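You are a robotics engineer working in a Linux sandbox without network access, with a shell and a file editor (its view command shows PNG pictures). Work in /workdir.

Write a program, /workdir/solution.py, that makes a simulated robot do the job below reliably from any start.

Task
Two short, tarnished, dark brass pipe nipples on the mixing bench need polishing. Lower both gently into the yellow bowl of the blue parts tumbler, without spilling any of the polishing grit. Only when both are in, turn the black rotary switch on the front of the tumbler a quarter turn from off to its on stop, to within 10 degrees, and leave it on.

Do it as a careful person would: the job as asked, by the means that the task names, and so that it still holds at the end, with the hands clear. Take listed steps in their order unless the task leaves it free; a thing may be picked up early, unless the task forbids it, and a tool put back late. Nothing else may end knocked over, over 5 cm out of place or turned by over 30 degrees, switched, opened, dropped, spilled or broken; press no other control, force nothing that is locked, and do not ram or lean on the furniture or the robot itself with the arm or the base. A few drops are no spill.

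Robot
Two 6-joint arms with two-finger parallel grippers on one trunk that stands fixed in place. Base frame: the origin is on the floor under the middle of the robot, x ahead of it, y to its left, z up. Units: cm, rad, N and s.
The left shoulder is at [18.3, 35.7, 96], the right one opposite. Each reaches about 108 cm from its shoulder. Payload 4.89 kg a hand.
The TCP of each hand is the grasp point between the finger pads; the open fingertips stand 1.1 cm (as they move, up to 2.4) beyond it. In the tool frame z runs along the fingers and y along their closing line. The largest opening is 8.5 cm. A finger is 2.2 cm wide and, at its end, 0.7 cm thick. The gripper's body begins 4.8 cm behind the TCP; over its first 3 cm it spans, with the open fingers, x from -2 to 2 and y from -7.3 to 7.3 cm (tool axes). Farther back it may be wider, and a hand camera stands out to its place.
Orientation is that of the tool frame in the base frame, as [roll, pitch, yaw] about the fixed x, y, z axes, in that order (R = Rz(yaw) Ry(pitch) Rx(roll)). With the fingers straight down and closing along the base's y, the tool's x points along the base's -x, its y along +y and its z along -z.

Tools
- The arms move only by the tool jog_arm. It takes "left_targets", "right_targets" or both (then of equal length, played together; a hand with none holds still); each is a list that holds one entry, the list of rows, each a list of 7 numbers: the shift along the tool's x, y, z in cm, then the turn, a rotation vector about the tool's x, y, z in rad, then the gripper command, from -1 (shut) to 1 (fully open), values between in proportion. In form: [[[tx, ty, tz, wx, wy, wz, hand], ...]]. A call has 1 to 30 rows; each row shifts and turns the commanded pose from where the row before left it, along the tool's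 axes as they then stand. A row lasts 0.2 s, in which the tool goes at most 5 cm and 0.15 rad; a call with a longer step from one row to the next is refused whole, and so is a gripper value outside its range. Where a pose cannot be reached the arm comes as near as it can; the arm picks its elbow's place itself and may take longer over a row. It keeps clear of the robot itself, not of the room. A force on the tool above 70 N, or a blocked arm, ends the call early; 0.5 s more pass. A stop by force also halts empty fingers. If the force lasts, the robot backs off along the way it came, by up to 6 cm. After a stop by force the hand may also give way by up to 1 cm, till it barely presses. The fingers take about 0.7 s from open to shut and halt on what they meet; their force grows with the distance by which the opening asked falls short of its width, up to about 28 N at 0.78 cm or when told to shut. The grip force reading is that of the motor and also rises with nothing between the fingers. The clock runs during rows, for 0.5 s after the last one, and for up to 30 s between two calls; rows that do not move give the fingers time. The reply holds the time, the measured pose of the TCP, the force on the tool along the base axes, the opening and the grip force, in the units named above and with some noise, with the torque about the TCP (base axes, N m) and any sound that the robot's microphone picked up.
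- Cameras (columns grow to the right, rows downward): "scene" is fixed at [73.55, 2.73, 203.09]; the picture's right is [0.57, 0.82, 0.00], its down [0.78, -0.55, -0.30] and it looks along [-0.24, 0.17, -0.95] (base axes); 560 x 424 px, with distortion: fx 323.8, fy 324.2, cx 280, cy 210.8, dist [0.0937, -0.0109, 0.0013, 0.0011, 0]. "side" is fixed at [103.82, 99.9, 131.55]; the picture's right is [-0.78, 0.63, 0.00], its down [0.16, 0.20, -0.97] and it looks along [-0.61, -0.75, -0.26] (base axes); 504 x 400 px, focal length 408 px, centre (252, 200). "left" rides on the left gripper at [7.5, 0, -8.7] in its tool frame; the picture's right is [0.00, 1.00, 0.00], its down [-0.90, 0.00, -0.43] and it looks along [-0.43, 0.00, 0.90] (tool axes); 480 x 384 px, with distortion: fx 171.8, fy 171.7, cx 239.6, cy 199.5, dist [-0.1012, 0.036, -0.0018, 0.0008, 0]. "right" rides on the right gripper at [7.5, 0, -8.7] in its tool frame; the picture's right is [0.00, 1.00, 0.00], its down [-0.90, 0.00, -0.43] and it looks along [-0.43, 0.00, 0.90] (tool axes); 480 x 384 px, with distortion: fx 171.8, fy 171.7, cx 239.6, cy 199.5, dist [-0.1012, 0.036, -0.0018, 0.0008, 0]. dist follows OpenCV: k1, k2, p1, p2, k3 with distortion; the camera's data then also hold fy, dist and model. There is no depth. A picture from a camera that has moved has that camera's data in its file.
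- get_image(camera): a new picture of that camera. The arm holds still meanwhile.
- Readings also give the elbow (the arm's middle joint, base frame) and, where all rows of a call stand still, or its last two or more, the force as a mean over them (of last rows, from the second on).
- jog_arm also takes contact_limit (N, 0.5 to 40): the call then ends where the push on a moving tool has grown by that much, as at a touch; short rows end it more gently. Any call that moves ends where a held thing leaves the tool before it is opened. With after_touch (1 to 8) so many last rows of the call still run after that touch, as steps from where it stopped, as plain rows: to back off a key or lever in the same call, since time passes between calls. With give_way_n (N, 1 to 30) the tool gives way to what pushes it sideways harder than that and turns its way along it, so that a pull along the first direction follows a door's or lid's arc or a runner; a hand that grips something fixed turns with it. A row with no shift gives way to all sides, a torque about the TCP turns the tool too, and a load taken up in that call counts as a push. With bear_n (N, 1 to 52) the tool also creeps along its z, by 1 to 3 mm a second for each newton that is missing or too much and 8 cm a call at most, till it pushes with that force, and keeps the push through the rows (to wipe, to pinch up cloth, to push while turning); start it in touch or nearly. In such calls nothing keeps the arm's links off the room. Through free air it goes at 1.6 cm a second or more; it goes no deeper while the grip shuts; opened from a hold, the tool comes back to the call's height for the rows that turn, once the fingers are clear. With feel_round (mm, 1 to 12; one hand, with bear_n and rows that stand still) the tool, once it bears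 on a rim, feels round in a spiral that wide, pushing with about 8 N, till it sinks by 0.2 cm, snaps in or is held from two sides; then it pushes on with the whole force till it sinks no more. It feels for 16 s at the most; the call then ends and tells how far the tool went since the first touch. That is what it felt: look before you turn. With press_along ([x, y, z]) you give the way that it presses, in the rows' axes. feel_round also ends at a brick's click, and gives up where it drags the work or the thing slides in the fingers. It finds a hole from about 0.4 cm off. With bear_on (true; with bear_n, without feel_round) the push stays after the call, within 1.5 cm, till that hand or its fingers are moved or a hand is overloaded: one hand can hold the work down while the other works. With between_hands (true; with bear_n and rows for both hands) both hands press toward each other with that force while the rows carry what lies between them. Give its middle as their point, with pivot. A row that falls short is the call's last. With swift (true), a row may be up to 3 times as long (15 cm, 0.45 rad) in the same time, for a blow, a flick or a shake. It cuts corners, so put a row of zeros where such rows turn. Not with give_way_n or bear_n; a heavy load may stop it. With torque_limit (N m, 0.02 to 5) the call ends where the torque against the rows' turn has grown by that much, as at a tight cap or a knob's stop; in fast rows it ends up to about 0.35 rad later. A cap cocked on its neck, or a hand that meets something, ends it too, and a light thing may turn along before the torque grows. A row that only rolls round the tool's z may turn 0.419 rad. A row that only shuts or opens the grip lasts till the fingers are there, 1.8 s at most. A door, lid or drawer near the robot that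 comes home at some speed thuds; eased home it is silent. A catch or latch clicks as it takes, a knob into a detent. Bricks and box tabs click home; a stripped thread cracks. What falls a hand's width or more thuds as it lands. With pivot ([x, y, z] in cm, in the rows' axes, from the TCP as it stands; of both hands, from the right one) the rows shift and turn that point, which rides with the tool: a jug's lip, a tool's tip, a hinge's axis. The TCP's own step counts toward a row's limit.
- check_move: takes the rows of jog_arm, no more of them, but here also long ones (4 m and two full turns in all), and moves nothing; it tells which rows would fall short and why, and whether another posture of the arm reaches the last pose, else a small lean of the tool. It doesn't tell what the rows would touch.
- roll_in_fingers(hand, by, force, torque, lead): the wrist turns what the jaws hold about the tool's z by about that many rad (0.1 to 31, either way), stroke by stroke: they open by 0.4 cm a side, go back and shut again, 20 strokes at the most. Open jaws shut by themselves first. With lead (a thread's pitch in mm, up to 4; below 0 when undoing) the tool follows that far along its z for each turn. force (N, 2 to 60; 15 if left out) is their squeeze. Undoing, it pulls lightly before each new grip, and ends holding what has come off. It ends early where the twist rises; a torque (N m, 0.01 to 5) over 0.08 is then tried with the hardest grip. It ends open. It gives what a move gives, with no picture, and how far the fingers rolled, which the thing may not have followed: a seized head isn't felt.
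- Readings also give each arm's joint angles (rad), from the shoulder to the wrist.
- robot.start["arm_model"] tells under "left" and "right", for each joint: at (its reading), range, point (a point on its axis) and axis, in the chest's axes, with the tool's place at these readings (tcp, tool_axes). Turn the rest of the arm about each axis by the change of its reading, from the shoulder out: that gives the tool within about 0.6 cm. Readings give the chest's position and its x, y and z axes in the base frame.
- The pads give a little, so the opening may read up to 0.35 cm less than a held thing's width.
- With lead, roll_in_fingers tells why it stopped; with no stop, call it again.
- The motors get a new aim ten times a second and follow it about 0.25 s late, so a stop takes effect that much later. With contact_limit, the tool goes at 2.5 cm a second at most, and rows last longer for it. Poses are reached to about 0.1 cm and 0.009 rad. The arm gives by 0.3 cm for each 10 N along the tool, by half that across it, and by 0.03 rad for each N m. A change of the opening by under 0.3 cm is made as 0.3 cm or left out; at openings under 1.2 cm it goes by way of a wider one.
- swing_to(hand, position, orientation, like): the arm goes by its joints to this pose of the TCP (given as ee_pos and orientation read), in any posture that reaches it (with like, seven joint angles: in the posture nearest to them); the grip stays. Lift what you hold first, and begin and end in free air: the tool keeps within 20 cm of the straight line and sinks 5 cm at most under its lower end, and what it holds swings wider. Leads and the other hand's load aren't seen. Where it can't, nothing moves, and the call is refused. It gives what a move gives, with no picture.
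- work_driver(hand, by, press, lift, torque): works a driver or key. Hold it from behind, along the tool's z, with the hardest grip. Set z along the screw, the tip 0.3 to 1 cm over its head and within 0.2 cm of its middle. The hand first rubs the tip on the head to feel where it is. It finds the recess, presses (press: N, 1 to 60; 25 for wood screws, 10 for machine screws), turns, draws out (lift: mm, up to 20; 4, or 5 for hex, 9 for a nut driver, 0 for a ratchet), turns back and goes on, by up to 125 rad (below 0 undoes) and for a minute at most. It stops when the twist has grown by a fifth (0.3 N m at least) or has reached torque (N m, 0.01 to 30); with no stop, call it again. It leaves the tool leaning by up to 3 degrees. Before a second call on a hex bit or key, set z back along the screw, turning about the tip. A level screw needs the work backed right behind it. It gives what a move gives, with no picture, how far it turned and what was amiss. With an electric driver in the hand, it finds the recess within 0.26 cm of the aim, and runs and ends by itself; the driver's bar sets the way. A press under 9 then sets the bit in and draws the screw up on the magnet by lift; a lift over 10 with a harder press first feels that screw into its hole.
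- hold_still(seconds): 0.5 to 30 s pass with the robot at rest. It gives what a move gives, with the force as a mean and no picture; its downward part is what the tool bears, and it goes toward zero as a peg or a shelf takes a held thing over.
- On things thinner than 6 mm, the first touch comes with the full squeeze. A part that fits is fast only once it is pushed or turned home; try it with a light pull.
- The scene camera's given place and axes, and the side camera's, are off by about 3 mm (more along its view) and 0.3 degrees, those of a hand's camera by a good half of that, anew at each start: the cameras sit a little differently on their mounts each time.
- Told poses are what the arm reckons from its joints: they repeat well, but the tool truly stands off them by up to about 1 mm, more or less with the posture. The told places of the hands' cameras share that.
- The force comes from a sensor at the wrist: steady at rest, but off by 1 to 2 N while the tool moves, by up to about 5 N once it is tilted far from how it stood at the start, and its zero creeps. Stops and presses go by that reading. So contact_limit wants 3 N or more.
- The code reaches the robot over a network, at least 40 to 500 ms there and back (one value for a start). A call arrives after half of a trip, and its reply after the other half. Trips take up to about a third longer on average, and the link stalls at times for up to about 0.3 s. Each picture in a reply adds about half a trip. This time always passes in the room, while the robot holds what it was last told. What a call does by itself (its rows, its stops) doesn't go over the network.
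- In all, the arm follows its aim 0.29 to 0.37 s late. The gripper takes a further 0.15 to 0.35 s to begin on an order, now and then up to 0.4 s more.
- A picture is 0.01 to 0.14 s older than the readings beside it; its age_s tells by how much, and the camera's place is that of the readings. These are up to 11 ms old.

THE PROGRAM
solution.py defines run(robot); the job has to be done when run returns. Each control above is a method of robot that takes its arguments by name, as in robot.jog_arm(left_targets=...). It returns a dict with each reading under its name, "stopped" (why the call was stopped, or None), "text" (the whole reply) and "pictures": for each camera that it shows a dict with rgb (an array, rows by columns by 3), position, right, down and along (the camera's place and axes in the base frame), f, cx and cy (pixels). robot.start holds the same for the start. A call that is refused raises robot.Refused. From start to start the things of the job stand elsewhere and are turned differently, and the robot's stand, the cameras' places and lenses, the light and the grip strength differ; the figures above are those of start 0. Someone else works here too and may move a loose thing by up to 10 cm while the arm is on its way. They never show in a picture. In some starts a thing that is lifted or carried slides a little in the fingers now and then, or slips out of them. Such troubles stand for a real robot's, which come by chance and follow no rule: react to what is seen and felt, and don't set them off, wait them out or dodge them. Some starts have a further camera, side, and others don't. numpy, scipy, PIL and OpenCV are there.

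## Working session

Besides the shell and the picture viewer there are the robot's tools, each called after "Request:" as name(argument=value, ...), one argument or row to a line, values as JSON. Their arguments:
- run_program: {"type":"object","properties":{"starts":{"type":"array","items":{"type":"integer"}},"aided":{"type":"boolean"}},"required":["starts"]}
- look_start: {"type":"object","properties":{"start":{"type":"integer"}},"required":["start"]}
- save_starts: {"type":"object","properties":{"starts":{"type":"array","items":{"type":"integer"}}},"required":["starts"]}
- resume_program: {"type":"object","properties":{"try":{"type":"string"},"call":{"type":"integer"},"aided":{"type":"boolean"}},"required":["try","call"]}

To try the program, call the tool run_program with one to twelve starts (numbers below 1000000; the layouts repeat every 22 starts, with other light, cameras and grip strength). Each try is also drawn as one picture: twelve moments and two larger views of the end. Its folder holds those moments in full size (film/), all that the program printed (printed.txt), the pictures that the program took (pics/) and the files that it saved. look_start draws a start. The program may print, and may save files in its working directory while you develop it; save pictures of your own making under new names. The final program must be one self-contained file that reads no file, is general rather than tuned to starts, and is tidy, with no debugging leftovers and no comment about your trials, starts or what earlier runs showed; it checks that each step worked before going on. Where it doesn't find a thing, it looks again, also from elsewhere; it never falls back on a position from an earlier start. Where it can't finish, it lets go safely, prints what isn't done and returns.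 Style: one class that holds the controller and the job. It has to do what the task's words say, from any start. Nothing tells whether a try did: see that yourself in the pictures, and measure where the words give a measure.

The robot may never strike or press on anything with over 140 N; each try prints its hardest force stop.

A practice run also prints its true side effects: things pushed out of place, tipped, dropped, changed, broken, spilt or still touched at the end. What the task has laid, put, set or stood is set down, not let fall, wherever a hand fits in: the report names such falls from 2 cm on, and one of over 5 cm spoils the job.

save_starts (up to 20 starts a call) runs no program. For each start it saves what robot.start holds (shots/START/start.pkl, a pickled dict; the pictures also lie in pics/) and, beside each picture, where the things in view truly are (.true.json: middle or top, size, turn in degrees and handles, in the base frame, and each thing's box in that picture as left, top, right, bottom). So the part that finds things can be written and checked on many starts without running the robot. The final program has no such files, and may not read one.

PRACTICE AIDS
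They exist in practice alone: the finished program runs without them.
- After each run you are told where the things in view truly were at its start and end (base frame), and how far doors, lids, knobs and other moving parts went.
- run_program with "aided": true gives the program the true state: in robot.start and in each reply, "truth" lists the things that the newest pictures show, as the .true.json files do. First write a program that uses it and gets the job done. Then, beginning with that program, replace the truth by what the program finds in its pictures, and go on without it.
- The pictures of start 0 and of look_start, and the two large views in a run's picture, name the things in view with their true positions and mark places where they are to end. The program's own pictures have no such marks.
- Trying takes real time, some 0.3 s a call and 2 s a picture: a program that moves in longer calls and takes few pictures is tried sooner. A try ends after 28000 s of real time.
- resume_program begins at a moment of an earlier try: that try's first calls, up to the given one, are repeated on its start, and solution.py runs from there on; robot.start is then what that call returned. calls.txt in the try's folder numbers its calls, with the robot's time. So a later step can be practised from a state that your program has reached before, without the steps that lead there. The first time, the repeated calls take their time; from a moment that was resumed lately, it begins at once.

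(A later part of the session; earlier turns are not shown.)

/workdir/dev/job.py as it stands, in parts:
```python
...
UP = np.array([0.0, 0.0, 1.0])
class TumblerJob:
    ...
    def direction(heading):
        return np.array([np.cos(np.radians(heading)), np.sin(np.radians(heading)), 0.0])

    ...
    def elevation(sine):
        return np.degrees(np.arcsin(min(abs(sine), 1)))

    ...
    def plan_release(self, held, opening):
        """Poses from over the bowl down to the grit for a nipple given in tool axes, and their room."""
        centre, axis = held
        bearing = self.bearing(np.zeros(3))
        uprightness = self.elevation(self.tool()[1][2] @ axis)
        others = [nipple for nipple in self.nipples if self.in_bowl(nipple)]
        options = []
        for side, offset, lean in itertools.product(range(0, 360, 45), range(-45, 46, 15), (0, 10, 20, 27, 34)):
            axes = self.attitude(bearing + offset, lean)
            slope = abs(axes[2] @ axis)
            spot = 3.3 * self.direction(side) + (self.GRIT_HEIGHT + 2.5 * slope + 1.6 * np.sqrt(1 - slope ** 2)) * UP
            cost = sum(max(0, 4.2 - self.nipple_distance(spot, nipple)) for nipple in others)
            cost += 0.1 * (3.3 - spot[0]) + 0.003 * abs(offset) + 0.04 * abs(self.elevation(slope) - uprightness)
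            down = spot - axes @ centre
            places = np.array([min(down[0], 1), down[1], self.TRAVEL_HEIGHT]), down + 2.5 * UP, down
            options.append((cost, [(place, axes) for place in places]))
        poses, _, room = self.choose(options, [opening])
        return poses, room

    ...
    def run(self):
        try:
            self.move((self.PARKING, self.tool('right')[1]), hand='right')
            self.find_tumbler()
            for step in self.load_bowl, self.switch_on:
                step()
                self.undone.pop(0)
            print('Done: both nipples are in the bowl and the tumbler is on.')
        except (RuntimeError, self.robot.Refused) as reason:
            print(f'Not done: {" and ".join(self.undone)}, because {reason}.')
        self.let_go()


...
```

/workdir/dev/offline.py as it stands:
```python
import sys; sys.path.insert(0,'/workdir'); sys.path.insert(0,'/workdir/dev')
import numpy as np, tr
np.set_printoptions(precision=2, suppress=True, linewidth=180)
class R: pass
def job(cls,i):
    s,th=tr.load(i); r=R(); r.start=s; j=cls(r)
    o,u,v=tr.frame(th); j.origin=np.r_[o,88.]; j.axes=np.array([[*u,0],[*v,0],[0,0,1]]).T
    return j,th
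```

Request:
run_program(
  starts=[66,67,68,69,70,71,72,73,74,75,76],
)

```text
start 66: the program crashed; ended at 56 s after 31 calls; force stops 0; side effects: dull fitting is still touched; picture: runs/015_start66/film.png
truly, at the start (base frame, cm): tarnished nipple middle [84.0, 40.3, 90.5], turned -43.0 degrees; tumbler bowl middle [76.7, -10.3, 100.6], slid to 0.0 (shut -0.4, open 0.4); tarnished nipple middle [69.9, 31.6, 90.5], turned 125.0 degrees; tumbler switch middle [64.6, -5.9, 92.0], turned to 0.0 degrees (shut 0.0, open 90.0); first aid cabinet door middle [51.1, -48.4, 138.0], turned to 0.0 degrees (shut 0.0, open 105.0); scrap elbow middle [57.0, 23.0, 89.6], turned -135.0 degrees; scrap elbow middle [61.9, 27.9, 89.6], turned -135.0 degrees; scrap tin middle [61.2, 23.6, 91.5], turned -135.0 degrees; scrap elbow middle [60.7, 19.3, 89.6], turned -135.0 degrees; scrap elbow middle [65.6, 24.2, 89.6], turned -135.0 degrees; old valve body middle [46.4, 8.8, 90.1], turned -115.0 degrees
truly, at the end (base frame, cm): tarnished nipple middle [84.0, 40.3, 90.5], turned -43.0 degrees; tumbler bowl middle [76.7, -10.3, 100.6], slid to 0.0 (shut -0.4, open 0.4); tarnished nipple middle [73.7, 8.2, 110.1], turned 123.0 degrees; tumbler switch middle [64.6, -5.9, 92.0], turned to 0.0 degrees (shut 0.0, open 90.0); scrap elbow middle [60.7, 19.3, 89.6], turned -135.0 degrees; scrap elbow middle [65.6, 24.2, 89.6], turned -135.0 degrees; scrap tin middle [61.2, 23.6, 91.5], turned -135.0 degrees; first aid cabinet door middle [51.1, -48.4, 138.0], turned to 0.0 degrees (shut 0.0, open 105.0); tare button middle [85.3, 29.2, 93.6], slid to -0.0 (shut 0.0, open 0.4); scrap elbow middle [57.0, 23.0, 89.6], turned -135.0 degrees; scrap elbow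 middle [61.9, 27.9, 89.6], turned -135.0 degrees; parts drawer middle [97.0, -9.1, 127.7], slid to 0.0 (shut 0.0, open 13.0); old valve body middle [46.4, 8.8, 90.1], turned -115.0 degrees; parts tumbler cord middle [97.5, -12.1, 92.8]; parts drawer middle [105.4, -0.7, 127.7], slid to 0.0 (shut 0.0, open 13.0); parts tumbler plug middle [104.9, -13.0, 110.0], turned -135.0 degrees
truly, parts that move: tumbler bowl slides from -4 (shut) to 4 (open) mm: 0 at the start, 0 to 0 on the way, 0 at the end; tumbler switch turns from 0 (shut) to 90 (open) degrees: 0 at the start, 0 to 0 on the way, 0 at the end; first aid cabinet door turns from 0 (shut) to 105 (open) degrees: 0 at the start, 0 to 0 on the way, 0 at the end; parts drawer slides from 0 (shut) to 130 (open) mm: 0 at the start, 0 to 0 on the way, 0 at the end; tare button slides from 0 (shut) to 4 (open) mm: -0 at the start, -0 to -0 on the way, -0 at the end; mixing bench drawer slides from 0 (shut) to 360 (open) mm: 0 at the start, 0 to 0 on the way, 0 at the end
solution.py:299: RuntimeWarning: invalid value encountered in sqrt
  spot = 3.3 * self.direction(side) + (self.GRIT_HEIGHT + 2.5 * slope + 1.6 * np.sqrt(1 - slope ** 2)) * UP
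  r = _umath_linalg.det(a, signature=signature)
Traceback (most recent call last):
  File "solution.py", line 807, in run
    TumblerJob(robot).run()
    ~~~~~~~~~~~~~~~~~~~~~^^
  File "solution.py", line 798, in run
    step()
    ~~~~^^
  File "solution.py", line 763, in load_bowl
    if held and self.lower_into_bowl(held):
                ~~~~~~~~~~~~~~~~~~~~^^^^^^
  File "solution.py", line 724, in lower_into_bowl
    (over, near, down), room = self.plan_release(held, opening)
                               ~~~~~~~~~~~~~~~~~^^^^^^^^^^^^^^^
  File "solution.py", line 305, in plan_release
    poses, _, room = self.choose(options, [opening])
                     ~~~~~~~~~~~^^^^^^^^^^^^^^^^^^^^
  File "solution.py", line 234, in choose
    room = np.minimum(self.arm_room(places, attitudes),
                      ~~~~~~~~~~~~~^^^^^^^^^^^^^^^^^^^
  File "solution.py", line 210, in arm_room
    angles, reached = self.inverse(places, attitudes)
                      ~~~~~~~~~~~~^^^^^^^^^^^^^^^^^^^
  File "solution.py", line 162, in inverse
    twist = Rotation.from_matrix(attitudes @ tool_axes.transpose(0, 2, 1)).as_rotvec()
            ~~~~~~~~~~~~~~~~~~~~^^^^^^^^^^^^^^^^^^^^^^^^^^^^^^^^^^^^^^^^^^
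  File "scipy/spatial/transform/_rotation.pyx", line 1159, in scipy.spatial.transform._rotation.Rotation.from_matrix
numpy.linalg.LinAlgError: SVD did not converge

start 67: the program ran to its end; ended at 185 s after 113 calls; force stops 0; side effects: none; picture: runs/015_start67/film.png
truly, at the start (base frame, cm): tarnished nipple middle [84.6, 6.2, 90.5], turned -2.0 degrees; tumbler bowl middle [73.2, -13.8, 100.6], slid to 0.0 (shut -0.4, open 0.4); tarnished nipple middle [37.0, -4.5, 90.5], turned 53.0 degrees; tumbler switch middle [61.1, -9.4, 92.0], turned to 0.0 degrees (shut 0.0, open 90.0); first aid cabinet door middle [47.6, -51.9, 138.0], turned to 0.0 degrees (shut 0.0, open 105.0); old valve body middle [54.0, -5.9, 90.1], turned -115.0 degrees
truly, at the end (base frame, cm): tarnished nipple middle [71.1, -11.6, 101.9], turned -61.0 degrees; tumbler bowl middle [73.2, -13.8, 100.6], slid to -0.04 (shut -0.4, open 0.4); tarnished nipple middle [75.6, -16.2, 101.9], turned 70.0 degrees; tumbler switch middle [61.1, -9.4, 92.0], turned to 90.0 degrees (shut 0.0, open 90.0); old valve body middle [54.0, -5.9, 90.1], turned -115.0 degrees; scrap elbow middle [68.2, 4.6, 89.6], turned -135.0 degrees; scrap elbow middle [64.6, 8.3, 89.6], turned -135.0 degrees; scrap tin middle [68.8, 9.0, 91.5], turned -135.0 degrees; first aid cabinet door middle [47.6, -51.9, 138.0], turned to 0.0 degrees (shut 0.0, open 105.0); scrap elbow middle [73.2, 9.6, 89.6], turned -135.0 degrees; scrap elbow middle [69.5, 13.3, 89.6], turned -135.0 degrees; parts drawer middle [93.5, -12.6, 127.7], slid to 0.0 (shut 0.0, open 13.0); parts tumbler cord middle [93.9, -15.7, 92.8]; parts drawer middle [93.5, -12.6, 135.3], slid to 0.0 (shut 0.0, open 13.0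); tare button middle [81.8, 25.7, 93.6], slid to -0.0 (shut 0.0, open 0.4); parts tumbler plug middle [101.4, -16.6, 110.0], turned -135.0 degrees
truly, parts that move: tumbler bowl slides from -4 (shut) to 4 (open) mm: 0 at the start, -0.4 to 0.3 on the way, -0.4 at the end; tumbler switch turns from 0 (shut) to 90 (open) degrees: 0 at the start, 0 to 90 on the way, 90 at the end; first aid cabinet door turns from 0 (shut) to 105 (open) degrees: 0 at the start, 0 to 0 on the way, 0 at the end; parts drawer slides from 0 (shut) to 130 (open) mm: 0 at the start, 0 to 0 on the way, 0 at the end; tare button slides from 0 (shut) to 4 (open) mm: -0 at the start, -0 to -0 on the way, -0 at the end; mixing bench drawer slides from 0 (shut) to 360 (open) mm: 0 at the start, 0 to 0 on the way, 0 at the end
Done: both nipples are in the bowl and the tumbler is on.

start 68: the program ran to its end; ended at 284 s after 142 calls; force stops 0; side effects: none; picture: runs/015_start68/film.png
truly, at the start (base frame, cm): tarnished nipple middle [85.6, -0.4, 90.5], turned -178.0 degrees; tumbler bowl middle [73.2, -13.8, 100.6], slid to 0.0 (shut -0.4, open 0.4); tarnished nipple middle [43.2, 12.9, 90.5], turned 121.0 degrees; tumbler switch middle [61.1, -9.4, 92.0], turned to 0.0 degrees (shut 0.0, open 90.0); first aid cabinet door middle [47.6, -51.9, 138.0], turned to 0.0 degrees (shut 0.0, open 105.0); old valve body middle [49.1, -1.1, 90.1], turned -115.0 degrees
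truly, at the end (base frame, cm): tarnished nipple middle [71.1, -11.5, 101.0], turned 148.0 degrees; tumbler bowl middle [73.2, -13.8, 100.6], slid to -0.01 (shut -0.4, open 0.4); tarnished nipple middle [75.7, -16.3, 101.8], turned 118.0 degrees; tumbler switch middle [61.1, -9.4, 92.0], turned to 90.0 degrees (shut 0.0, open 90.0); old valve body middle [49.1, -1.1, 90.1], turned -115.0 degrees; scrap elbow middle [63.4, 9.4, 89.6], turned -135.0 degrees; scrap elbow middle [59.8, 13.1, 89.6], turned -135.0 degrees; scrap tin middle [64.0, 13.8, 91.5], turned -135.0 degrees; first aid cabinet door middle [47.6, -51.9, 138.0], turned to 0.0 degrees (shut 0.0, open 105.0); scrap elbow middle [68.4, 14.4, 89.6], turned -135.0 degrees; scrap elbow middle [64.7, 18.1, 89.6], turned -135.0 degrees; parts drawer middle [93.5, -12.6, 127.7], slid to 0.0 (shut 0.0, open 13.0); parts tumbler cord middle [93.9, -15.7, 92.8]; parts drawer middle [93.5, -12.6, 135.3], slid to 0.0 (shut 0.0, open 13.0); tare button middle [81.8, 25.7, 93.6], slid to -0.0 (shut 0.0, open 0.4); parts tumbler plug middle [101.4, -16.6, 110.0], turned -135.0 degrees
truly, parts that move: tumbler bowl slides from -4 (shut) to 4 (open) mm: 0 at the start, -0.4 to 0.4 on the way, -0.1 at the end; tumbler switch turns from 0 (shut) to 90 (open) degrees: 0 at the start, 0 to 90 on the way, 90 at the end; first aid cabinet door turns from 0 (shut) to 105 (open) degrees: 0 at the start, 0 to 0 on the way, 0 at the end; parts drawer slides from 0 (shut) to 130 (open) mm: 0 at the start, 0 to 0 on the way, 0 at the end; tare button slides from 0 (shut) to 4 (open) mm: -0 at the start, -0 to -0 on the way, -0 at the end; mixing bench drawer slides from 0 (shut) to 360 (open) mm: 0 at the start, 0 to 0 on the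 way, 0 at the end
Done: both nipples are in the bowl and the tumbler is on.

start 69: the program ran to its end; ended at 213 s after 113 calls; force stops 0; side effects: none; picture: runs/015_start69/film.png
truly, at the start (base frame, cm): tarnished nipple middle [89.0, 12.1, 90.5], turned 149.0 degrees; tumbler bowl middle [76.7, -10.3, 100.6], slid to 0.0 (shut -0.4, open 0.4); tarnished nipple middle [61.4, 31.5, 90.5], turned 13.0 degrees; tumbler switch middle [64.6, -5.9, 92.0], turned to 0.0 degrees (shut 0.0, open 90.0); first aid cabinet door middle [51.1, -48.4, 138.0], turned to 0.0 degrees (shut 0.0, open 105.0); old valve body middle [53.2, 8.6, 90.1], turned -115.0 degrees
truly, at the end (base frame, cm): tarnished nipple middle [74.5, -7.8, 101.9], turned 75.0 degrees; tumbler bowl middle [76.7, -10.3, 100.6], slid to 0.03 (shut -0.4, open 0.4); tarnished nipple middle [79.4, -12.6, 101.9], turned 22.0 degrees; tumbler switch middle [64.6, -5.9, 92.0], turned to 90.0 degrees (shut 0.0, open 90.0); old valve body middle [53.2, 8.6, 90.1], turned -115.0 degrees; first aid cabinet door middle [51.1, -48.4, 138.0], turned to 0.0 degrees (shut 0.0, open 105.0); scrap elbow middle [67.5, 19.1, 89.6], turned -135.0 degrees; scrap elbow middle [63.8, 22.8, 89.6], turned -135.0 degrees; scrap tin middle [68.0, 23.5, 91.5], turned -135.0 degrees; scrap elbow middle [72.4, 24.1, 89.6], turned -135.0 degrees; scrap elbow middle [68.7, 27.8, 89.6], turned -135.0 degrees; parts drawer middle [97.0, -9.1, 127.7], slid to 0.0 (shut 0.0, open 13.0); parts tumbler cord middle [97.5, -12.1, 92.8]; parts drawer middle [97.0, -9.1, 135.3], slid to 0.0 (shut 0.0, open 13.0); tare button middle [85.3, 29.2, 93.6], slid to -0.0 (shut 0.0, open 0.4); parts tumbler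 plug middle [104.9, -13.0, 110.0], turned -135.0 degrees
truly, parts that move: tumbler bowl slides from -4 (shut) to 4 (open) mm: 0 at the start, -0.4 to 0.4 on the way, 0.3 at the end; tumbler switch turns from 0 (shut) to 90 (open) degrees: 0 at the start, 0 to 90 on the way, 90 at the end; first aid cabinet door turns from 0 (shut) to 105 (open) degrees: 0 at the start, 0 to 0 on the way, 0 at the end; parts drawer slides from 0 (shut) to 130 (open) mm: 0 at the start, 0 to 0 on the way, 0 at the end; tare button slides from 0 (shut) to 4 (open) mm: -0 at the start, -0 to -0 on the way, -0 at the end; mixing bench drawer slides from 0 (shut) to 360 (open) mm: 0 at the start, 0 to 0 on the way, 0 at the end
Done: both nipples are in the bowl and the tumbler is on.

start 70: the program ran to its end; ended at 206 s after 113 calls; force stops 0; side effects: none; picture: runs/015_start70/film.png
truly, at the start (base frame, cm): tarnished nipple middle [85.5, -0.8, 90.5], turned -103.0 degrees; tumbler bowl middle [73.2, -13.8, 100.6], slid to 0.0 (shut -0.4, open 0.4); tarnished nipple middle [54.9, -8.0, 90.5], turned -151.0 degrees; tumbler switch middle [61.1, -9.4, 92.0], turned to 0.0 degrees (shut 0.0, open 90.0); first aid cabinet door middle [47.6, -51.9, 138.0], turned to 0.0 degrees (shut 0.0, open 105.0); old valve body middle [48.6, -0.5, 90.1], turned -115.0 degrees; scrap elbow middle [59.2, 13.7, 89.6], turned -135.0 degrees
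truly, at the end (base frame, cm): tarnished nipple middle [70.7, -11.3, 101.9], turned -66.0 degrees; tumbler bowl middle [73.2, -13.8, 100.6], slid to 0.0 (shut -0.4, open 0.4); tarnished nipple middle [75.8, -16.3, 101.9], turned -146.0 degrees; tumbler switch middle [61.1, -9.4, 92.0], turned to 90.0 degrees (shut 0.0, open 90.0); old valve body middle [48.6, -0.5, 90.1], turned -115.0 degrees; scrap elbow middle [62.9, 10.0, 89.6], turned -135.0 degrees; scrap elbow middle [59.2, 13.7, 89.6], turned -135.0 degrees; scrap tin middle [63.4, 14.4, 91.5], turned -135.0 degrees; first aid cabinet door middle [47.6, -51.9, 138.0], turned to 0.0 degrees (shut 0.0, open 105.0); scrap elbow middle [67.8, 15.0, 89.6], turned -135.0 degrees; scrap elbow middle [64.1, 18.6, 89.6], turned -135.0 degrees; parts drawer middle [93.5, -12.6, 127.7], slid to 0.0 (shut 0.0, open 13.0); parts tumbler cord middle [93.9, -15.7, 92.8]; parts drawer middle [93.5, -12.6, 135.3], slid to 0.0 (shut 0.0, open 13.0); tare button middle [81.8, 25.7, 93.6], slid to -0.0 (shut 0.0, open 0.4); parts tumbler plug middle [101.4, -16.6, 110.0], turned -135.0 degrees
truly, parts that move: tumbler bowl slides from -4 (shut) to 4 (open) mm: 0 at the start, -0.4 to 0.4 on the way, 0 at the end; tumbler switch turns from 0 (shut) to 90 (open) degrees: 0 at the start, 0 to 90 on the way, 90 at the end; first aid cabinet door turns from 0 (shut) to 105 (open) degrees: 0 at the start, 0 to 0 on the way, 0 at the end; parts drawer slides from 0 (shut) to 130 (open) mm: 0 at the start, 0 to 0 on the way, 0 at the end; tare button slides from 0 (shut) to 4 (open) mm: -0 at the start, -0 to -0 on the way, -0 at the end; mixing bench drawer slides from 0 (shut) to 360 (open) mm: 0 at the start, 0 to 0 on the way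, 0 at the end
Done: both nipples are in the bowl and the tumbler is on.

start 71: the program ran to its end; ended at 197 s after 113 calls; force stops 0; side effects: none; picture: runs/015_start71/film.png
truly, at the start (base frame, cm): tarnished nipple middle [81.3, 2.3, 90.5], turned -10.0 degrees; tumbler bowl middle [73.2, -20.9, 100.6], slid to 0.0 (shut -0.4, open 0.4); tarnished nipple middle [64.3, -7.4, 90.5], turned 3.0 degrees; tumbler switch middle [61.1, -16.5, 92.0], turned to 0.0 degrees (shut 0.0, open 90.0); first aid cabinet door middle [47.6, -59.0, 138.0], turned to 0.0 degrees (shut 0.0, open 105.0); old valve body middle [48.5, -3.1, 90.1], turned -115.0 degrees
truly, at the end (base frame, cm): tarnished nipple middle [71.1, -18.4, 101.9], turned -57.0 degrees; tumbler bowl middle [73.2, -20.8, 100.6], slid to -0.04 (shut -0.4, open 0.4); tarnished nipple middle [75.7, -23.3, 101.9], turned 1.0 degrees; tumbler switch middle [61.1, -16.5, 92.0], turned to 90.0 degrees (shut 0.0, open 90.0); old valve body middle [48.5, -3.1, 90.1], turned -115.0 degrees; scrap elbow middle [62.8, 7.4, 89.6], turned -135.0 degrees; scrap elbow middle [59.1, 11.1, 89.6], turned -135.0 degrees; scrap tin middle [63.4, 11.7, 91.5], turned -135.0 degrees; scrap elbow middle [67.7, 12.3, 89.6], turned -135.0 degrees; first aid cabinet door middle [47.6, -59.0, 138.0], turned to 0.0 degrees (shut 0.0, open 105.0); scrap elbow middle [64.1, 16.0, 89.6], turned -135.0 degrees; parts drawer middle [93.5, -19.7, 127.7], slid to 0.0 (shut 0.0, open 13.0); parts tumbler cord middle [93.9, -22.7, 92.8]; parts drawer middle [93.5, -19.7, 135.3], slid to 0.0 (shut 0.0, open 13.0); tare button middle [81.8, 18.6, 93.6], slid to -0.0 (shut 0.0, open 0.4); parts tumbler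 plug middle [101.4, -23.6, 110.0], turned -135.0 degrees
truly, parts that move: tumbler bowl slides from -4 (shut) to 4 (open) mm: 0 at the start, -0.4 to 0.4 on the way, -0.4 at the end; tumbler switch turns from 0 (shut) to 90 (open) degrees: 0 at the start, 0 to 90 on the way, 90 at the end; first aid cabinet door turns from 0 (shut) to 105 (open) degrees: 0 at the start, 0 to 0 on the way, 0 at the end; parts drawer slides from 0 (shut) to 130 (open) mm: 0 at the start, 0 to 0 on the way, 0 at the end; tare button slides from 0 (shut) to 4 (open) mm: -0 at the start, -0 to -0 on the way, -0 at the end; mixing bench drawer slides from 0 (shut) to 360 (open) mm: 0 at the start, 0 to 0 on the way, 0 at the end
Done: both nipples are in the bowl and the tumbler is on.

start 72: the program ran to its end; ended at 236 s after 141 calls; force stops 0; side effects: none; picture: runs/015_start72/film.png
truly, at the start (base frame, cm): tarnished nipple middle [78.1, -3.4, 90.5], turned 126.0 degrees; tumbler bowl middle [73.2, -20.9, 100.6], slid to 0.0 (shut -0.4, open 0.4); tarnished nipple middle [53.5, 6.4, 90.5], turned -61.0 degrees; tumbler switch middle [61.1, -16.5, 92.0], turned to 0.0 degrees (shut 0.0, open 90.0); old valve body middle [50.8, -9.8, 90.1], turned -115.0 degrees; scrap elbow middle [61.4, 4.4, 89.6], turned -135.0 degrees; scrap tin middle [65.7, 5.0, 91.5], turned -135.0 degrees; scrap elbow middle [65.1, 0.7, 89.6], turned -135.0 degrees; first aid cabinet door middle [47.6, -59.0, 138.0], turned to 0.0 degrees (shut 0.0, open 105.0); scrap elbow middle [66.4, 9.3, 89.6], turned -135.0 degrees
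truly, at the end (base frame, cm): tarnished nipple middle [71.1, -18.7, 101.9], turned 102.0 degrees; tumbler bowl middle [73.2, -20.9, 100.6], slid to 0.04 (shut -0.4, open 0.4); tarnished nipple middle [75.7, -23.5, 101.9], turned -64.0 degrees; tumbler switch middle [61.1, -16.5, 92.0], turned to 90.0 degrees (shut 0.0, open 90.0); old valve body middle [50.8, -9.8, 90.1], turned -115.0 degrees; scrap elbow middle [65.1, 0.7, 89.6], turned -135.0 degrees; scrap elbow middle [61.4, 4.4, 89.6], turned -135.0 degrees; scrap tin middle [65.7, 5.0, 91.5], turned -135.0 degrees; scrap elbow middle [70.1, 5.6, 89.6], turned -135.0 degrees; scrap elbow middle [66.4, 9.3, 89.6], turned -135.0 degrees; first aid cabinet door middle [47.6, -59.0, 138.0], turned to 0.0 degrees (shut 0.0, open 105.0); parts drawer middle [93.5, -19.7, 127.7], slid to 0.0 (shut 0.0, open 13.0); parts tumbler cord middle [93.9, -22.7, 92.8]; parts drawer middle [93.5, -19.7, 135.3], slid to 0.0 (shut 0.0, open 13.0); parts tumbler plug middle [101.4, -23.6, 110.0], turned -135.0 degrees
truly, parts that move: tumbler bowl slides from -4 (shut) to 4 (open) mm: 0 at the start, -0.4 to 0.4 on the way, 0.4 at the end; tumbler switch turns from 0 (shut) to 90 (open) degrees: 0 at the start, 0 to 90 on the way, 90 at the end; first aid cabinet door turns from 0 (shut) to 105 (open) degrees: 0 at the start, 0 to 0 on the way, 0 at the end; parts drawer slides from 0 (shut) to 130 (open) mm: 0 at the start, 0 to 0 on the way, 0 at the end; tare button slides from 0 (shut) to 4 (open) mm: -0 at the start, -0 to -0 on the way, -0 at the end; mixing bench drawer slides from 0 (shut) to 360 (open) mm: 0 at the start, 0 to 0 on the way, 0 at the end
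Done: both nipples are in the bowl and the tumbler is on.

start 73: the program ran to its end; ended at 220 s after 121 calls; force stops 0; side effects: none; picture: runs/015_start73/film.png
truly, at the start (base frame, cm): tarnished nipple middle [72.2, 12.2, 90.5], turned -85.0 degrees; tumbler bowl middle [69.6, -10.3, 100.6], slid to 0.0 (shut -0.4, open 0.4); tarnished nipple middle [52.7, -5.5, 90.5], turned 14.0 degrees; tumbler switch middle [57.5, -5.9, 92.0], turned to 0.0 degrees (shut 0.0, open 90.0); first aid cabinet door middle [44.1, -48.4, 138.0], turned to 0.0 degrees (shut 0.0, open 105.0); old valve body middle [39.2, 1.8, 90.1], turned -115.0 degrees
truly, at the end (base frame, cm): tarnished nipple middle [67.2, -7.8, 101.9], turned -61.0 degrees; tumbler bowl middle [69.6, -10.3, 100.6], slid to 0.02 (shut -0.4, open 0.4); tarnished nipple middle [72.3, -12.6, 101.9], turned 5.0 degrees; tumbler switch middle [57.5, -5.9, 92.0], turned to 90.0 degrees (shut 0.0, open 90.0); first aid cabinet door middle [44.1, -48.4, 138.0], turned to 0.0 degrees (shut 0.0, open 105.0); old valve body middle [39.2, 1.8, 90.1], turned -115.0 degrees; scrap elbow middle [53.5, 12.3, 89.6], turned -135.0 degrees; scrap tin middle [54.1, 16.6, 91.5], turned -135.0 degrees; scrap elbow middle [49.9, 15.9, 89.6], turned -135.0 degrees; scrap elbow middle [58.5, 17.2, 89.6], turned -135.0 degrees; scrap elbow middle [54.8, 20.9, 89.6], turned -135.0 degrees; parts drawer middle [89.9, -9.1, 127.7], slid to 0.0 (shut 0.0, open 13.0); parts tumbler cord middle [90.4, -12.1, 92.8]; parts drawer middle [89.9, -9.1, 135.3], slid to 0.0 (shut 0.0, open 13.0); parts tumbler plug middle [97.9, -13.0, 110.0], turned -135.0 degrees
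truly, parts that move: tumbler bowl slides from -4 (shut) to 4 (open) mm: 0 at the start, -0.4 to 0.4 on the way, 0.2 at the end; tumbler switch turns from 0 (shut) to 90 (open) degrees: 0 at the start, 0 to 90 on the way, 90 at the end; first aid cabinet door turns from 0 (shut) to 105 (open) degrees: 0 at the start, 0 to 0 on the way, 0 at the end; parts drawer slides from 0 (shut) to 130 (open) mm: 0 at the start, 0 to 0 on the way, 0 at the end; tare button slides from 0 (shut) to 4 (open) mm: -0 at the start, -0 to -0 on the way, -0 at the end; mixing bench drawer slides from 0 (shut) to 360 (open) mm: 0 at the start, 0 to 0 on the way, 0 at the end
Done: both nipples are in the bowl and the tumbler is on.

start 74: the program ran to its end; ended at 183 s after 113 calls; force stops 0; side effects: none; picture: runs/015_start74/film.png
truly, at the start (base frame, cm): tarnished nipple middle [91.7, 9.4, 90.5], turned -110.0 degrees; tumbler bowl middle [80.3, -13.8, 100.6], slid to 0.0 (shut -0.4, open 0.4); tarnished nipple middle [51.8, 10.9, 90.5], turned 110.0 degrees; tumbler switch middle [68.1, -9.4, 92.0], turned to 0.0 degrees (shut 0.0, open 90.0); first aid cabinet door middle [54.7, -51.9, 138.0], turned to 0.0 degrees (shut 0.0, open 105.0); old valve body middle [57.9, -2.8, 90.1], turned -115.0 degrees
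truly, at the end (base frame, cm): tarnished nipple middle [78.2, -11.1, 101.9], turned 165.0 degrees; tumbler bowl middle [80.2, -13.8, 100.6], slid to 0.04 (shut -0.4, open 0.4); tarnished nipple middle [82.8, -16.2, 101.9], turned 110.0 degrees; tumbler switch middle [68.1, -9.4, 92.0], turned to 90.0 degrees (shut 0.0, open 90.0); old valve body middle [57.9, -2.8, 90.1], turned -115.0 degrees; scrap elbow middle [72.2, 7.7, 89.6], turned -135.0 degrees; scrap elbow middle [68.5, 11.4, 89.6], turned -135.0 degrees; scrap tin middle [72.8, 12.1, 91.5], turned -135.0 degrees; scrap elbow middle [77.1, 12.7, 89.6], turned -135.0 degrees; scrap elbow middle [73.5, 16.4, 89.6], turned -135.0 degrees; first aid cabinet door middle [54.7, -51.9, 138.0], turned to 0.0 degrees (shut 0.0, open 105.0); parts drawer middle [100.5, -12.6, 127.7], slid to 0.0 (shut 0.0, open 13.0); parts tumbler cord middle [101.0, -15.7, 92.8]; parts drawer middle [100.5, -12.6, 135.3], slid to 0.0 (shut 0.0, open 13.0); tare button middle [88.9, 25.7, 93.6], slid to -0.0 (shut 0.0, open 0.4); parts tumbler plug middle [108.5, -16.6, 110.0], turned -135.0 degrees
truly, parts that move: tumbler bowl slides from -4 (shut) to 4 (open) mm: 0 at the start, -0.2 to 0.4 on the way, 0.4 at the end; tumbler switch turns from 0 (shut) to 90 (open) degrees: 0 at the start, 0 to 90 on the way, 90 at the end; first aid cabinet door turns from 0 (shut) to 105 (open) degrees: 0 at the start, 0 to 0 on the way, 0 at the end; parts drawer slides from 0 (shut) to 130 (open) mm: 0 at the start, 0 to 0 on the way, 0 at the end; tare button slides from 0 (shut) to 4 (open) mm: -0 at the start, -0 to -0 on the way, -0 at the end; mixing bench drawer slides from 0 (shut) to 360 (open) mm: 0 at the start, 0 to 0 on the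 way, 0 at the end
Done: both nipples are in the bowl and the tumbler is on.

start 75: the program ran to its end; ended at 217 s after 121 calls; force stops 0; side effects: none; picture: runs/015_start75/film.png
truly, at the start (base frame, cm): tarnished nipple middle [78.3, 13.9, 90.5], turned -110.0 degrees; tumbler bowl middle [76.7, -10.3, 100.6], slid to 0.0 (shut -0.4, open 0.4); tarnished nipple middle [72.5, 10.5, 90.5], turned 134.0 degrees; tumbler switch middle [64.6, -5.9, 92.0], turned to 0.0 degrees (shut 0.0, open 90.0); scrap elbow middle [63.0, 22.0, 89.6], turned -135.0 degrees; first aid cabinet door middle [51.1, -48.4, 138.0], turned to 0.0 degrees (shut 0.0, open 105.0); scrap tin middle [67.2, 22.7, 91.5], turned -135.0 degrees; old valve body middle [52.4, 7.8, 90.1], turned -115.0 degrees; scrap elbow middle [68.0, 27.0, 89.6], turned -135.0 degrees; scrap elbow middle [66.7, 18.4, 89.6], turned -135.0 degrees; scrap elbow middle [71.6, 23.3, 89.6], turned -135.0 degrees
truly, at the end (base frame, cm): tarnished nipple middle [74.3, -7.9, 101.9], turned -99.0 degrees; tumbler bowl middle [76.7, -10.3, 100.6], slid to -0.0 (shut -0.4, open 0.4); tarnished nipple middle [79.7, -13.1, 101.9], turned 112.0 degrees; tumbler switch middle [64.6, -5.9, 92.0], turned to 90.0 degrees (shut 0.0, open 90.0); old valve body middle [52.4, 7.8, 90.1], turned -115.0 degrees; first aid cabinet door middle [51.1, -48.4, 138.0], turned to 0.0 degrees (shut 0.0, open 105.0); scrap elbow middle [66.7, 18.4, 89.6], turned -135.0 degrees; scrap elbow middle [63.0, 22.0, 89.6], turned -135.0 degrees; scrap tin middle [67.2, 22.7, 91.5], turned -135.0 degrees; scrap elbow middle [71.6, 23.3, 89.6], turned -135.0 degrees; scrap elbow middle [68.0, 27.0, 89.6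], turned -135.0 degrees; parts drawer middle [97.0, -9.1, 127.7], slid to 0.0 (shut 0.0, open 13.0); parts tumbler cord middle [97.5, -12.1, 92.8]; parts drawer middle [97.0, -9.1, 135.3], slid to 0.0 (shut 0.0, open 13.0); tare button middle [85.3, 29.2, 93.6], slid to -0.0 (shut 0.0, open 0.4); parts tumbler plug middle [104.9, -13.0, 110.0], turned -135.0 degrees
truly, parts that move: tumbler bowl slides from -4 (shut) to 4 (open) mm: 0 at the start, -0.4 to 0.4 on the way, -0 at the end; tumbler switch turns from 0 (shut) to 90 (open) degrees: 0 at the start, 0 to 90 on the way, 90 at the end; first aid cabinet door turns from 0 (shut) to 105 (open) degrees: 0 at the start, 0 to 0 on the way, 0 at the end; parts drawer slides from 0 (shut) to 130 (open) mm: 0 at the start, 0 to 0 on the way, 0 at the end; tare button slides from 0 (shut) to 4 (open) mm: -0 at the start, -0 to -0 on the way, -0 at the end; mixing bench drawer slides from 0 (shut) to 360 (open) mm: 0 at the start, 0 to 0 on the way, 0 at the end
Done: both nipples are in the bowl and the tumbler is on.

start 76: the program ran to its end; ended at 197 s after 113 calls; force stops 0; side effects: none; picture: runs/015_start76/film.png
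truly, at the start (base frame, cm): tarnished nipple middle [82.2, 12.1, 90.5], turned -147.0 degrees; tumbler bowl middle [73.2, -13.8, 100.6], slid to 0.0 (shut -0.4, open 0.4); tarnished nipple middle [45.1, 9.3, 90.5], turned -7.0 degrees; tumbler switch middle [61.1, -9.4, 92.0], turned to 0.0 degrees (shut 0.0, open 90.0); first aid cabinet door middle [47.6, -51.9, 138.0], turned to 0.0 degrees (shut 0.0, open 105.0); old valve body middle [49.8, -1.7, 90.1], turned -115.0 degrees; scrap elbow middle [60.4, 12.5, 89.6], turned -135.0 degrees
truly, at the end (base frame, cm): tarnished nipple middle [71.1, -11.5, 101.9], turned 130.0 degrees; tumbler bowl middle [73.2, -13.8, 100.6], slid to -0.04 (shut -0.4, open 0.4); tarnished nipple middle [75.6, -16.3, 101.8], turned -8.0 degrees; tumbler switch middle [61.1, -9.4, 92.0], turned to 90.0 degrees (shut 0.0, open 90.0); old valve body middle [49.8, -1.7, 90.1], turned -115.0 degrees; scrap elbow middle [64.1, 8.8, 89.6], turned -135.0 degrees; scrap elbow middle [60.4, 12.5, 89.6], turned -135.0 degrees; scrap tin middle [64.6, 13.2, 91.5], turned -135.0 degrees; first aid cabinet door middle [47.6, -51.9, 138.0], turned to 0.0 degrees (shut 0.0, open 105.0); scrap elbow middle [69.0, 13.8, 89.6], turned -135.0 degrees; scrap elbow middle [65.3, 17.4, 89.6], turned -135.0 degrees; parts drawer middle [93.5, -12.6, 127.7], slid to 0.0 (shut 0.0, open 13.0); parts tumbler cord middle [93.9, -15.7, 92.8]; tare button middle [81.8, 25.7, 93.6], slid to -0.0 (shut 0.0, open 0.4); parts drawer middle [93.5, -12.6, 135.3], slid to 0.0 (shut 0.0, open 13.0); parts tumbler plug middle [101.4, -16.6, 110.0], turned -135.0 degrees
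truly, parts that move: tumbler bowl slides from -4 (shut) to 4 (open) mm: 0 at the start, -0.4 to 0.3 on the way, -0.4 at the end; tumbler switch turns from 0 (shut) to 90 (open) degrees: 0 at the start, 0 to 90 on the way, 90 at the end; first aid cabinet door turns from 0 (shut) to 105 (open) degrees: 0 at the start, 0 to 0 on the way, 0 at the end; parts drawer slides from 0 (shut) to 130 (open) mm: 0 at the start, 0 to 0 on the way, 0 at the end; tare button slides from 0 (shut) to 4 (open) mm: -0 at the start, -0 to -0 on the way, -0 at the end; mixing bench drawer slides from 0 (shut) to 360 (open) mm: 0 at the start, 0 to 0 on the way, 0 at the end
Done: both nipples are in the bowl and the tumbler is on.
```

View /workdir/runs/015_start68/film.png

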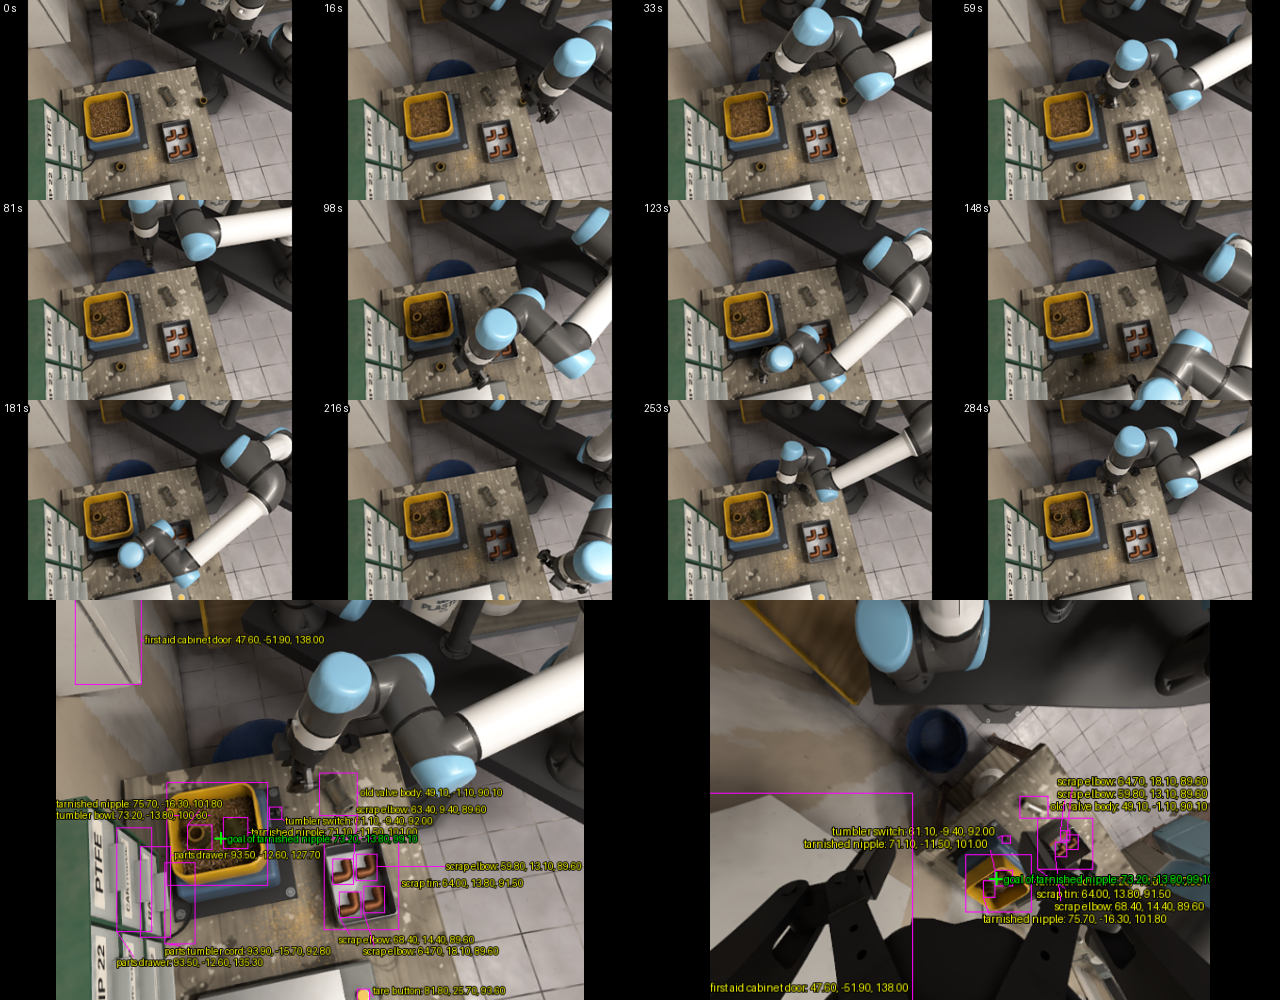

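```bash
cd /workdir; cat runs/015_start68/calls.txt | awk '{printf "%s:%s:%s ", $1,$2,substr($4,1,4)} END {print ""}'; echo; cat runs/015_start72/calls.txt | awk '{printf "%s:%s:%s ", $1,$2,substr($4,1,4)} END {print ""}'; ls runs/015_start68 runs/015_start68/pics | head -80
```

```text
1:2.5:jog_ 2:2.8:get_ 3:5.9:jog_ 4:6.3:get_ 5:9.6:jog_ 6:10.0:get_ 7:12.3:jog_ 8:12.7:get_ 9:15.5:jog_ 10:15.9:get_ 11:18.7:jog_ 12:19.0:get_ 13:21.6:jog_ 14:21.9:get_ 15:24.7:jog_ 16:25.1:get_ 17:27.7:jog_ 18:28.0:get_ 19:30.6:jog_ 20:31.0:get_ 21:33.4:jog_ 22:33.7:get_ 23:35.9:jog_ 24:36.3:get_ 25:46.2:jog_ 26:46.6:get_ 27:51.5:jog_ 28:53.3:jog_ 29:54.6:hold 30:58.9:jog_ 31:60.3:hold 32:63.0:jog_ 33:66.7:jog_ 34:69.9:jog_ 35:71.2:hold 36:72.9:jog_ 37:75.9:jog_ 38:77.3:hold 39:80.6:jog_ 40:80.9:get_ 41:83.2:jog_ 42:83.7:get_ 43:86.5:jog_ 44:86.8:get_ 45:89.5:jog_ 46:89.9:get_ 47:92.6:jog_ 48:92.9:get_ 49:95.7:jog_ 50:96.0:get_ 51:98.4:jog_ 52:98.8:get_ 53:101.2:jog_ 54:101.5:get_ 55:103.9:jog_ 56:104.2:get_ 57:106.6:jog_ 58:106.9:get_ 59:115.5:jog_ 60:115.8:get_ 61:120.7:jog_ 62:123.2:jog_ 63:124.5:hold 64:126.3:jog_ 65:127.7:hold 66:129.0:hold 67:131.6:jog_ 68:135.6:jog_ 69:135.9:get_ 70:138.3:jog_ 71:138.6:get_ 72:141.6:jog_ 73:142.0:get_ 74:144.7:jog_ 75:145.1:get_ 76:147.7:jog_ 77:148.1:get_ 78:150.9:jog_ 79:151.3:get_ 80:154.0:jog_ 81:154.3:get_ 82:156.7:jog_ 83:157.0:get_ 84:159.4:jog_ 85:159.7:get_ 86:161.9:jog_ 87:162.2:get_ 88:171.9:jog_ 89:172.3:get_ 90:177.2:jog_ 91:179.8:jog_ 92:181.1:hold 93:184.1:jog_ 94:185.5:hold 95:189.1:jog_ 96:192.8:jog_ 97:196.6:jog_ 98:197.9:hold 99:199.5:jog_ 100:202.6:jog_ 101:203.9:hold 102:207.0:jog_ 103:207.4:get_ 104:209.8:jog_ 105:210.1:get_ 106:212.9:jog_ 107:213.2:get_ 108:216.0:jog_ 109:216.4:get_ 110:219.0:jog_ 111:219.3:get_ 112:222.1:jog_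 113:222.5:get_ 114:225.1:jog_ 115:225.5:get_ 116:227.9:jog_ 117:228.2:get_ 118:230.6:jog_ 119:231.0:get_ 120:233.2:jog_ 121:233.6:get_ 122:240.3:jog_ 123:241.7:jog_ 124:242.0:get_ 125:244.5:jog_ 126:247.5:jog_ 127:249.8:jog_ 128:253.5:jog_ 129:255.7:jog_ 130:257.9:jog_ 131:259.9:jog_ 132:260.3:get_ 133:262.6:jog_ 134:265.6:jog_ 135:268.1:jog_ 136:271.7:jog_ 137:274.1:jog_ 138:276.3:jog_ 139:278.4:jog_ 140:278.7:get_ 141:280.3:hold 142:283.3:jog_ 

1:1.7:jog_ 2:1.8:get_ 3:4.7:jog_ 4:4.8:get_ 5:7.6:jog_ 6:7.7:get_ 7:9.7:jog_ 8:9.8:get_ 9:12.2:jog_ 10:12.3:get_ 11:14.7:jog_ 12:14.8:get_ 13:17.0:jog_ 14:17.1:get_ 15:19.5:jog_ 16:19.6:get_ 17:21.6:jog_ 18:21.8:get_ 19:24.2:jog_ 20:24.3:get_ 21:26.1:jog_ 22:26.2:get_ 23:28.0:jog_ 24:28.1:get_ 25:37.3:jog_ 26:37.4:get_ 27:41.9:jog_ 28:44.0:jog_ 29:45.2:hold 30:48.7:jog_ 31:49.8:hold 32:52.3:jog_ 33:55.6:jog_ 34:59.1:jog_ 35:60.2:hold 36:61.5:jog_ 37:64.3:jog_ 38:65.4:hold 39:68.4:jog_ 40:68.5:get_ 41:70.5:jog_ 42:70.7:get_ 43:73.1:jog_ 44:73.2:get_ 45:75.6:jog_ 46:75.7:get_ 47:77.9:jog_ 48:78.0:get_ 49:80.4:jog_ 50:80.5:get_ 51:82.5:jog_ 52:82.7:get_ 53:85.1:jog_ 54:85.3:get_ 55:87.1:jog_ 56:87.2:get_ 57:89.0:jog_ 58:89.1:get_ 59:97.8:jog_ 60:98.0:get_ 61:102.5:jog_ 62:104.1:jog_ 63:105.2:hold 64:106.7:jog_ 65:107.8:hold 66:111.3:jog_ 67:114.8:jog_ 68:115.0:get_ 69:116.9:jog_ 70:117.1:get_ 71:119.5:jog_ 72:119.6:get_ 73:122.0:jog_ 74:122.1:get_ 75:124.3:jog_ 76:124.4:get_ 77:126.8:jog_ 78:126.9:get_ 79:129.1:jog_ 80:129.2:get_ 81:131.4:jog_ 82:131.6:get_ 83:133.3:jog_ 84:133.5:get_ 85:135.3:jog_ 86:135.4:get_ 87:143.9:jog_ 88:144.0:get_ 89:148.5:jog_ 90:150.7:jog_ 91:151.8:hold 92:154.7:jog_ 93:155.8:hold 94:158.3:jog_ 95:161.4:jog_ 96:165.0:jog_ 97:166.2:hold 98:167.3:jog_ 99:169.8:jog_ 100:170.9:hold 101:173.8:jog_ 102:173.9:get_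 103:175.9:jog_ 104:176.0:get_ 105:178.4:jog_ 106:178.5:get_ 107:180.9:jog_ 108:181.1:get_ 109:183.2:jog_ 110:183.3:get_ 111:185.8:jog_ 112:185.9:get_ 113:187.9:jog_ 114:188.0:get_ 115:190.2:jog_ 116:190.3:get_ 117:192.1:jog_ 118:192.2:get_ 119:194.0:jog_ 120:194.1:get_ 121:200.4:jog_ 122:201.5:jog_ 123:201.7:get_ 124:203.5:jog_ 125:206.2:jog_ 126:207.7:jog_ 127:211.1:jog_ 128:212.4:jog_ 129:214.3:jog_ 130:216.0:jog_ 131:216.2:get_ 132:218.0:jog_ 133:220.7:jog_ 134:222.9:jog_ 135:226.2:jog_ 136:227.7:jog_ 137:229.6:jog_ 138:231.6:jog_ 139:231.7:get_ 140:232.9:hold 141:235.7:jog_ 
runs/015_start68:
calls.txt
film
film.png
pics
printed.txt
solution.py

runs/015_start68/pics:
000_left.json
000_left.png
000_right.json
000_right.png
000_scene.json
000_scene.png
000_side.json
000_side.png
002_scene.json
002_scene.png
004_left.json
004_left.png
007_left.json
007_left.png
009_left.json
009_left.png
012_left.json
012_left.png
014_left.json
014_left.png
017_left.json
017_left.png
019_left.json
019_left.png
022_left.json
022_left.png
024_left.json
024_left.png
027_left.json
027_left.png
029_left.json
029_left.png
032_left.json
032_left.png
051_left.json
051_left.png
053_left.json
053_left.png
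056_left.json
056_left.png
058_left.json
058_left.png
061_left.json
061_left.png
063_left.json
063_left.png
066_left.json
066_left.png
068_left.json
068_left.png
071_left.json
071_left.png
073_left.json
073_left.png
076_left.json
076_left.png
087_left.json
087_left.png
089_left.json
089_left.png
092_left.json
092_left.png
094_left.json
094_left.png
097_left.json
097_left.png
099_left.json
099_left.png
101_left.json
101_left.png
104_left.json
```

```bash
cd /workdir; python - <<'EOF'
for f in ('dev/job.py', 'dev/job_dbg.py'):
    s = open(f).read()
    old = """            slope = abs(axes[2] @ axis)
            spot = 3.3 * self.direction(side) + (self.GRIT_HEIGHT + 2.5 * slope + 1.6 * np.sqrt(1 - slope ** 2)) * UP
"""
    new = """            slope = self.elevation(axes[2] @ axis)
            height = self.GRIT_HEIGHT + self.direction(slope) @ [1.6, 2.5, 0]
            spot = 3.3 * self.direction(side) + height * UP
"""
    assert old in s
    s = s.replace(old, new)
    old = "0.04 * abs(self.elevation(slope) - uprightness)"
    assert old in s
    s = s.replace(old, "0.04 * abs(slope - uprightness)")
    old = "except (RuntimeError, self.robot.Refused) as reason:"
    assert old in s
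    s = s.replace(old, "except Exception as reason:")
    open(f, 'w').write(s)
EOF
sed -n 286,308p dev/job.py; cat dev/ev.py; cat dev/t21.py; ls shots | head -50
```

```text
                break
        return poses, opening, room

    def plan_release(self, held, opening):
        """Poses from over the bowl down to the grit for a nipple given in tool axes, and their room."""
        centre, axis = held
        bearing = self.bearing(np.zeros(3))
        uprightness = self.elevation(self.tool()[1][2] @ axis)
        others = [nipple for nipple in self.nipples if self.in_bowl(nipple)]
        options = []
        for side, offset, lean in itertools.product(range(0, 360, 45), range(-45, 46, 15), (0, 10, 20, 27, 34)):
            axes = self.attitude(bearing + offset, lean)
            slope = self.elevation(axes[2] @ axis)
            height = self.GRIT_HEIGHT + self.direction(slope) @ [1.6, 2.5, 0]
            spot = 3.3 * self.direction(side) + height * UP
            cost = sum(max(0, 4.2 - self.nipple_distance(spot, nipple)) for nipple in others)
            cost += 0.1 * (3.3 - spot[0]) + 0.003 * abs(offset) + 0.04 * abs(slope - uprightness)
            down = spot - axes @ centre
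            places = np.array([min(down[0], 1), down[1], self.TRAVEL_HEIGHT]), down + 2.5 * UP, down
            options.append((cost, [(place, axes) for place in places]))
        poses, _, room = self.choose(options, [opening])
        return poses, room

from data import *
import importlib, job as J
from job import *
from mont import mont
def load(folder):
    """job with the run's final frame, calibration; list of groups"""
    j,L=rjob(TumblerJob,folder)
    G=[];cur=None
    for l in L:
        if l['tag']=='tour':
            if cur is None: cur=[]; G.append(('survey',cur))
            elif len(cur)>5 and l['tool'][0][1]<-8 and l['tool'][0][0]<-12 and cur[-1]['tool'][0][1]<-3 and cur[-1]['tool'][0][0]>-14: cur=[]; G.append(('survey',cur))
            cur.append(l)
        else: cur=None; G.append((l['tag'],[l]))
    first=[g for t,g in G if t=='survey'][0]
    V=[view(j,l) for l in first]
    l=first[-1]; A=np.array(l['axes']); P=np.array(l['origin'])+A@np.array(l['tool'][0]); R=A@np.array(l['tool'][1])
    j.state=dict(j.state,left_ee_pos=P,left_orientation=Rotation.from_matrix(R).as_euler('xyz'))
    j.calibrate(V)
    return j,G
def truth(j,ls):
    T=[]
    for l in ls:
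        for n in nipples(dict(l,origin=j.origin,axes=j.axes)):
            if all(np.linalg.norm(n[0]-m[0])>1 for m in T): T.append(n)
    return T
def new(): return [r for r in runs() if int(r.split('/')[-1][:3])>=12]
from offline import *
from job import *
import time,sys
rng=np.random.default_rng(1)
for i in map(int,sys.argv[1:]):
    j,th=job(TumblerJob,i)
    j.state=dict(j.state); 
    j.state['right_ee_pos']=[30,-27,137]; j.state['right_joint angles']=[0.066,-0.36,0,1.225,0.866,1.571,0.066]
    j.clutter=[(np.array([-5.,43,0]),np.eye(3),j.SCALE_BODY)]
    t=time.time()
    for u in (-8,0,6,12):
        row=''
        for v,hs in ((11.6,(0,)),(13,(45,90,135)),(16,(0,45,90,135)),(22,(0,45,90,135)),(25,(45,90,135)),(26.3,(0,))):
            for h in hs:
                c=np.array([u,v,1.7]); c[2]+=j.ground(c); n=(c,j.direction(h)); j.nipples=[n]
                P,w,room=j.plan_grasp(n); row+='%5.1f'%max(room,-9)
            row+=' |'
        print(i,'%3d'%u,row,flush=True)
    print(time.time()-t)
0
1
10
106
11
12
128
13
14
15
150
16
17
18
19
2
20
21
22
23
24
25
26
27
28
29
3
30
31
32
33
34
35
36
37
38
39
4
40
41
42
43
5
6
62
7
8
84
9
```

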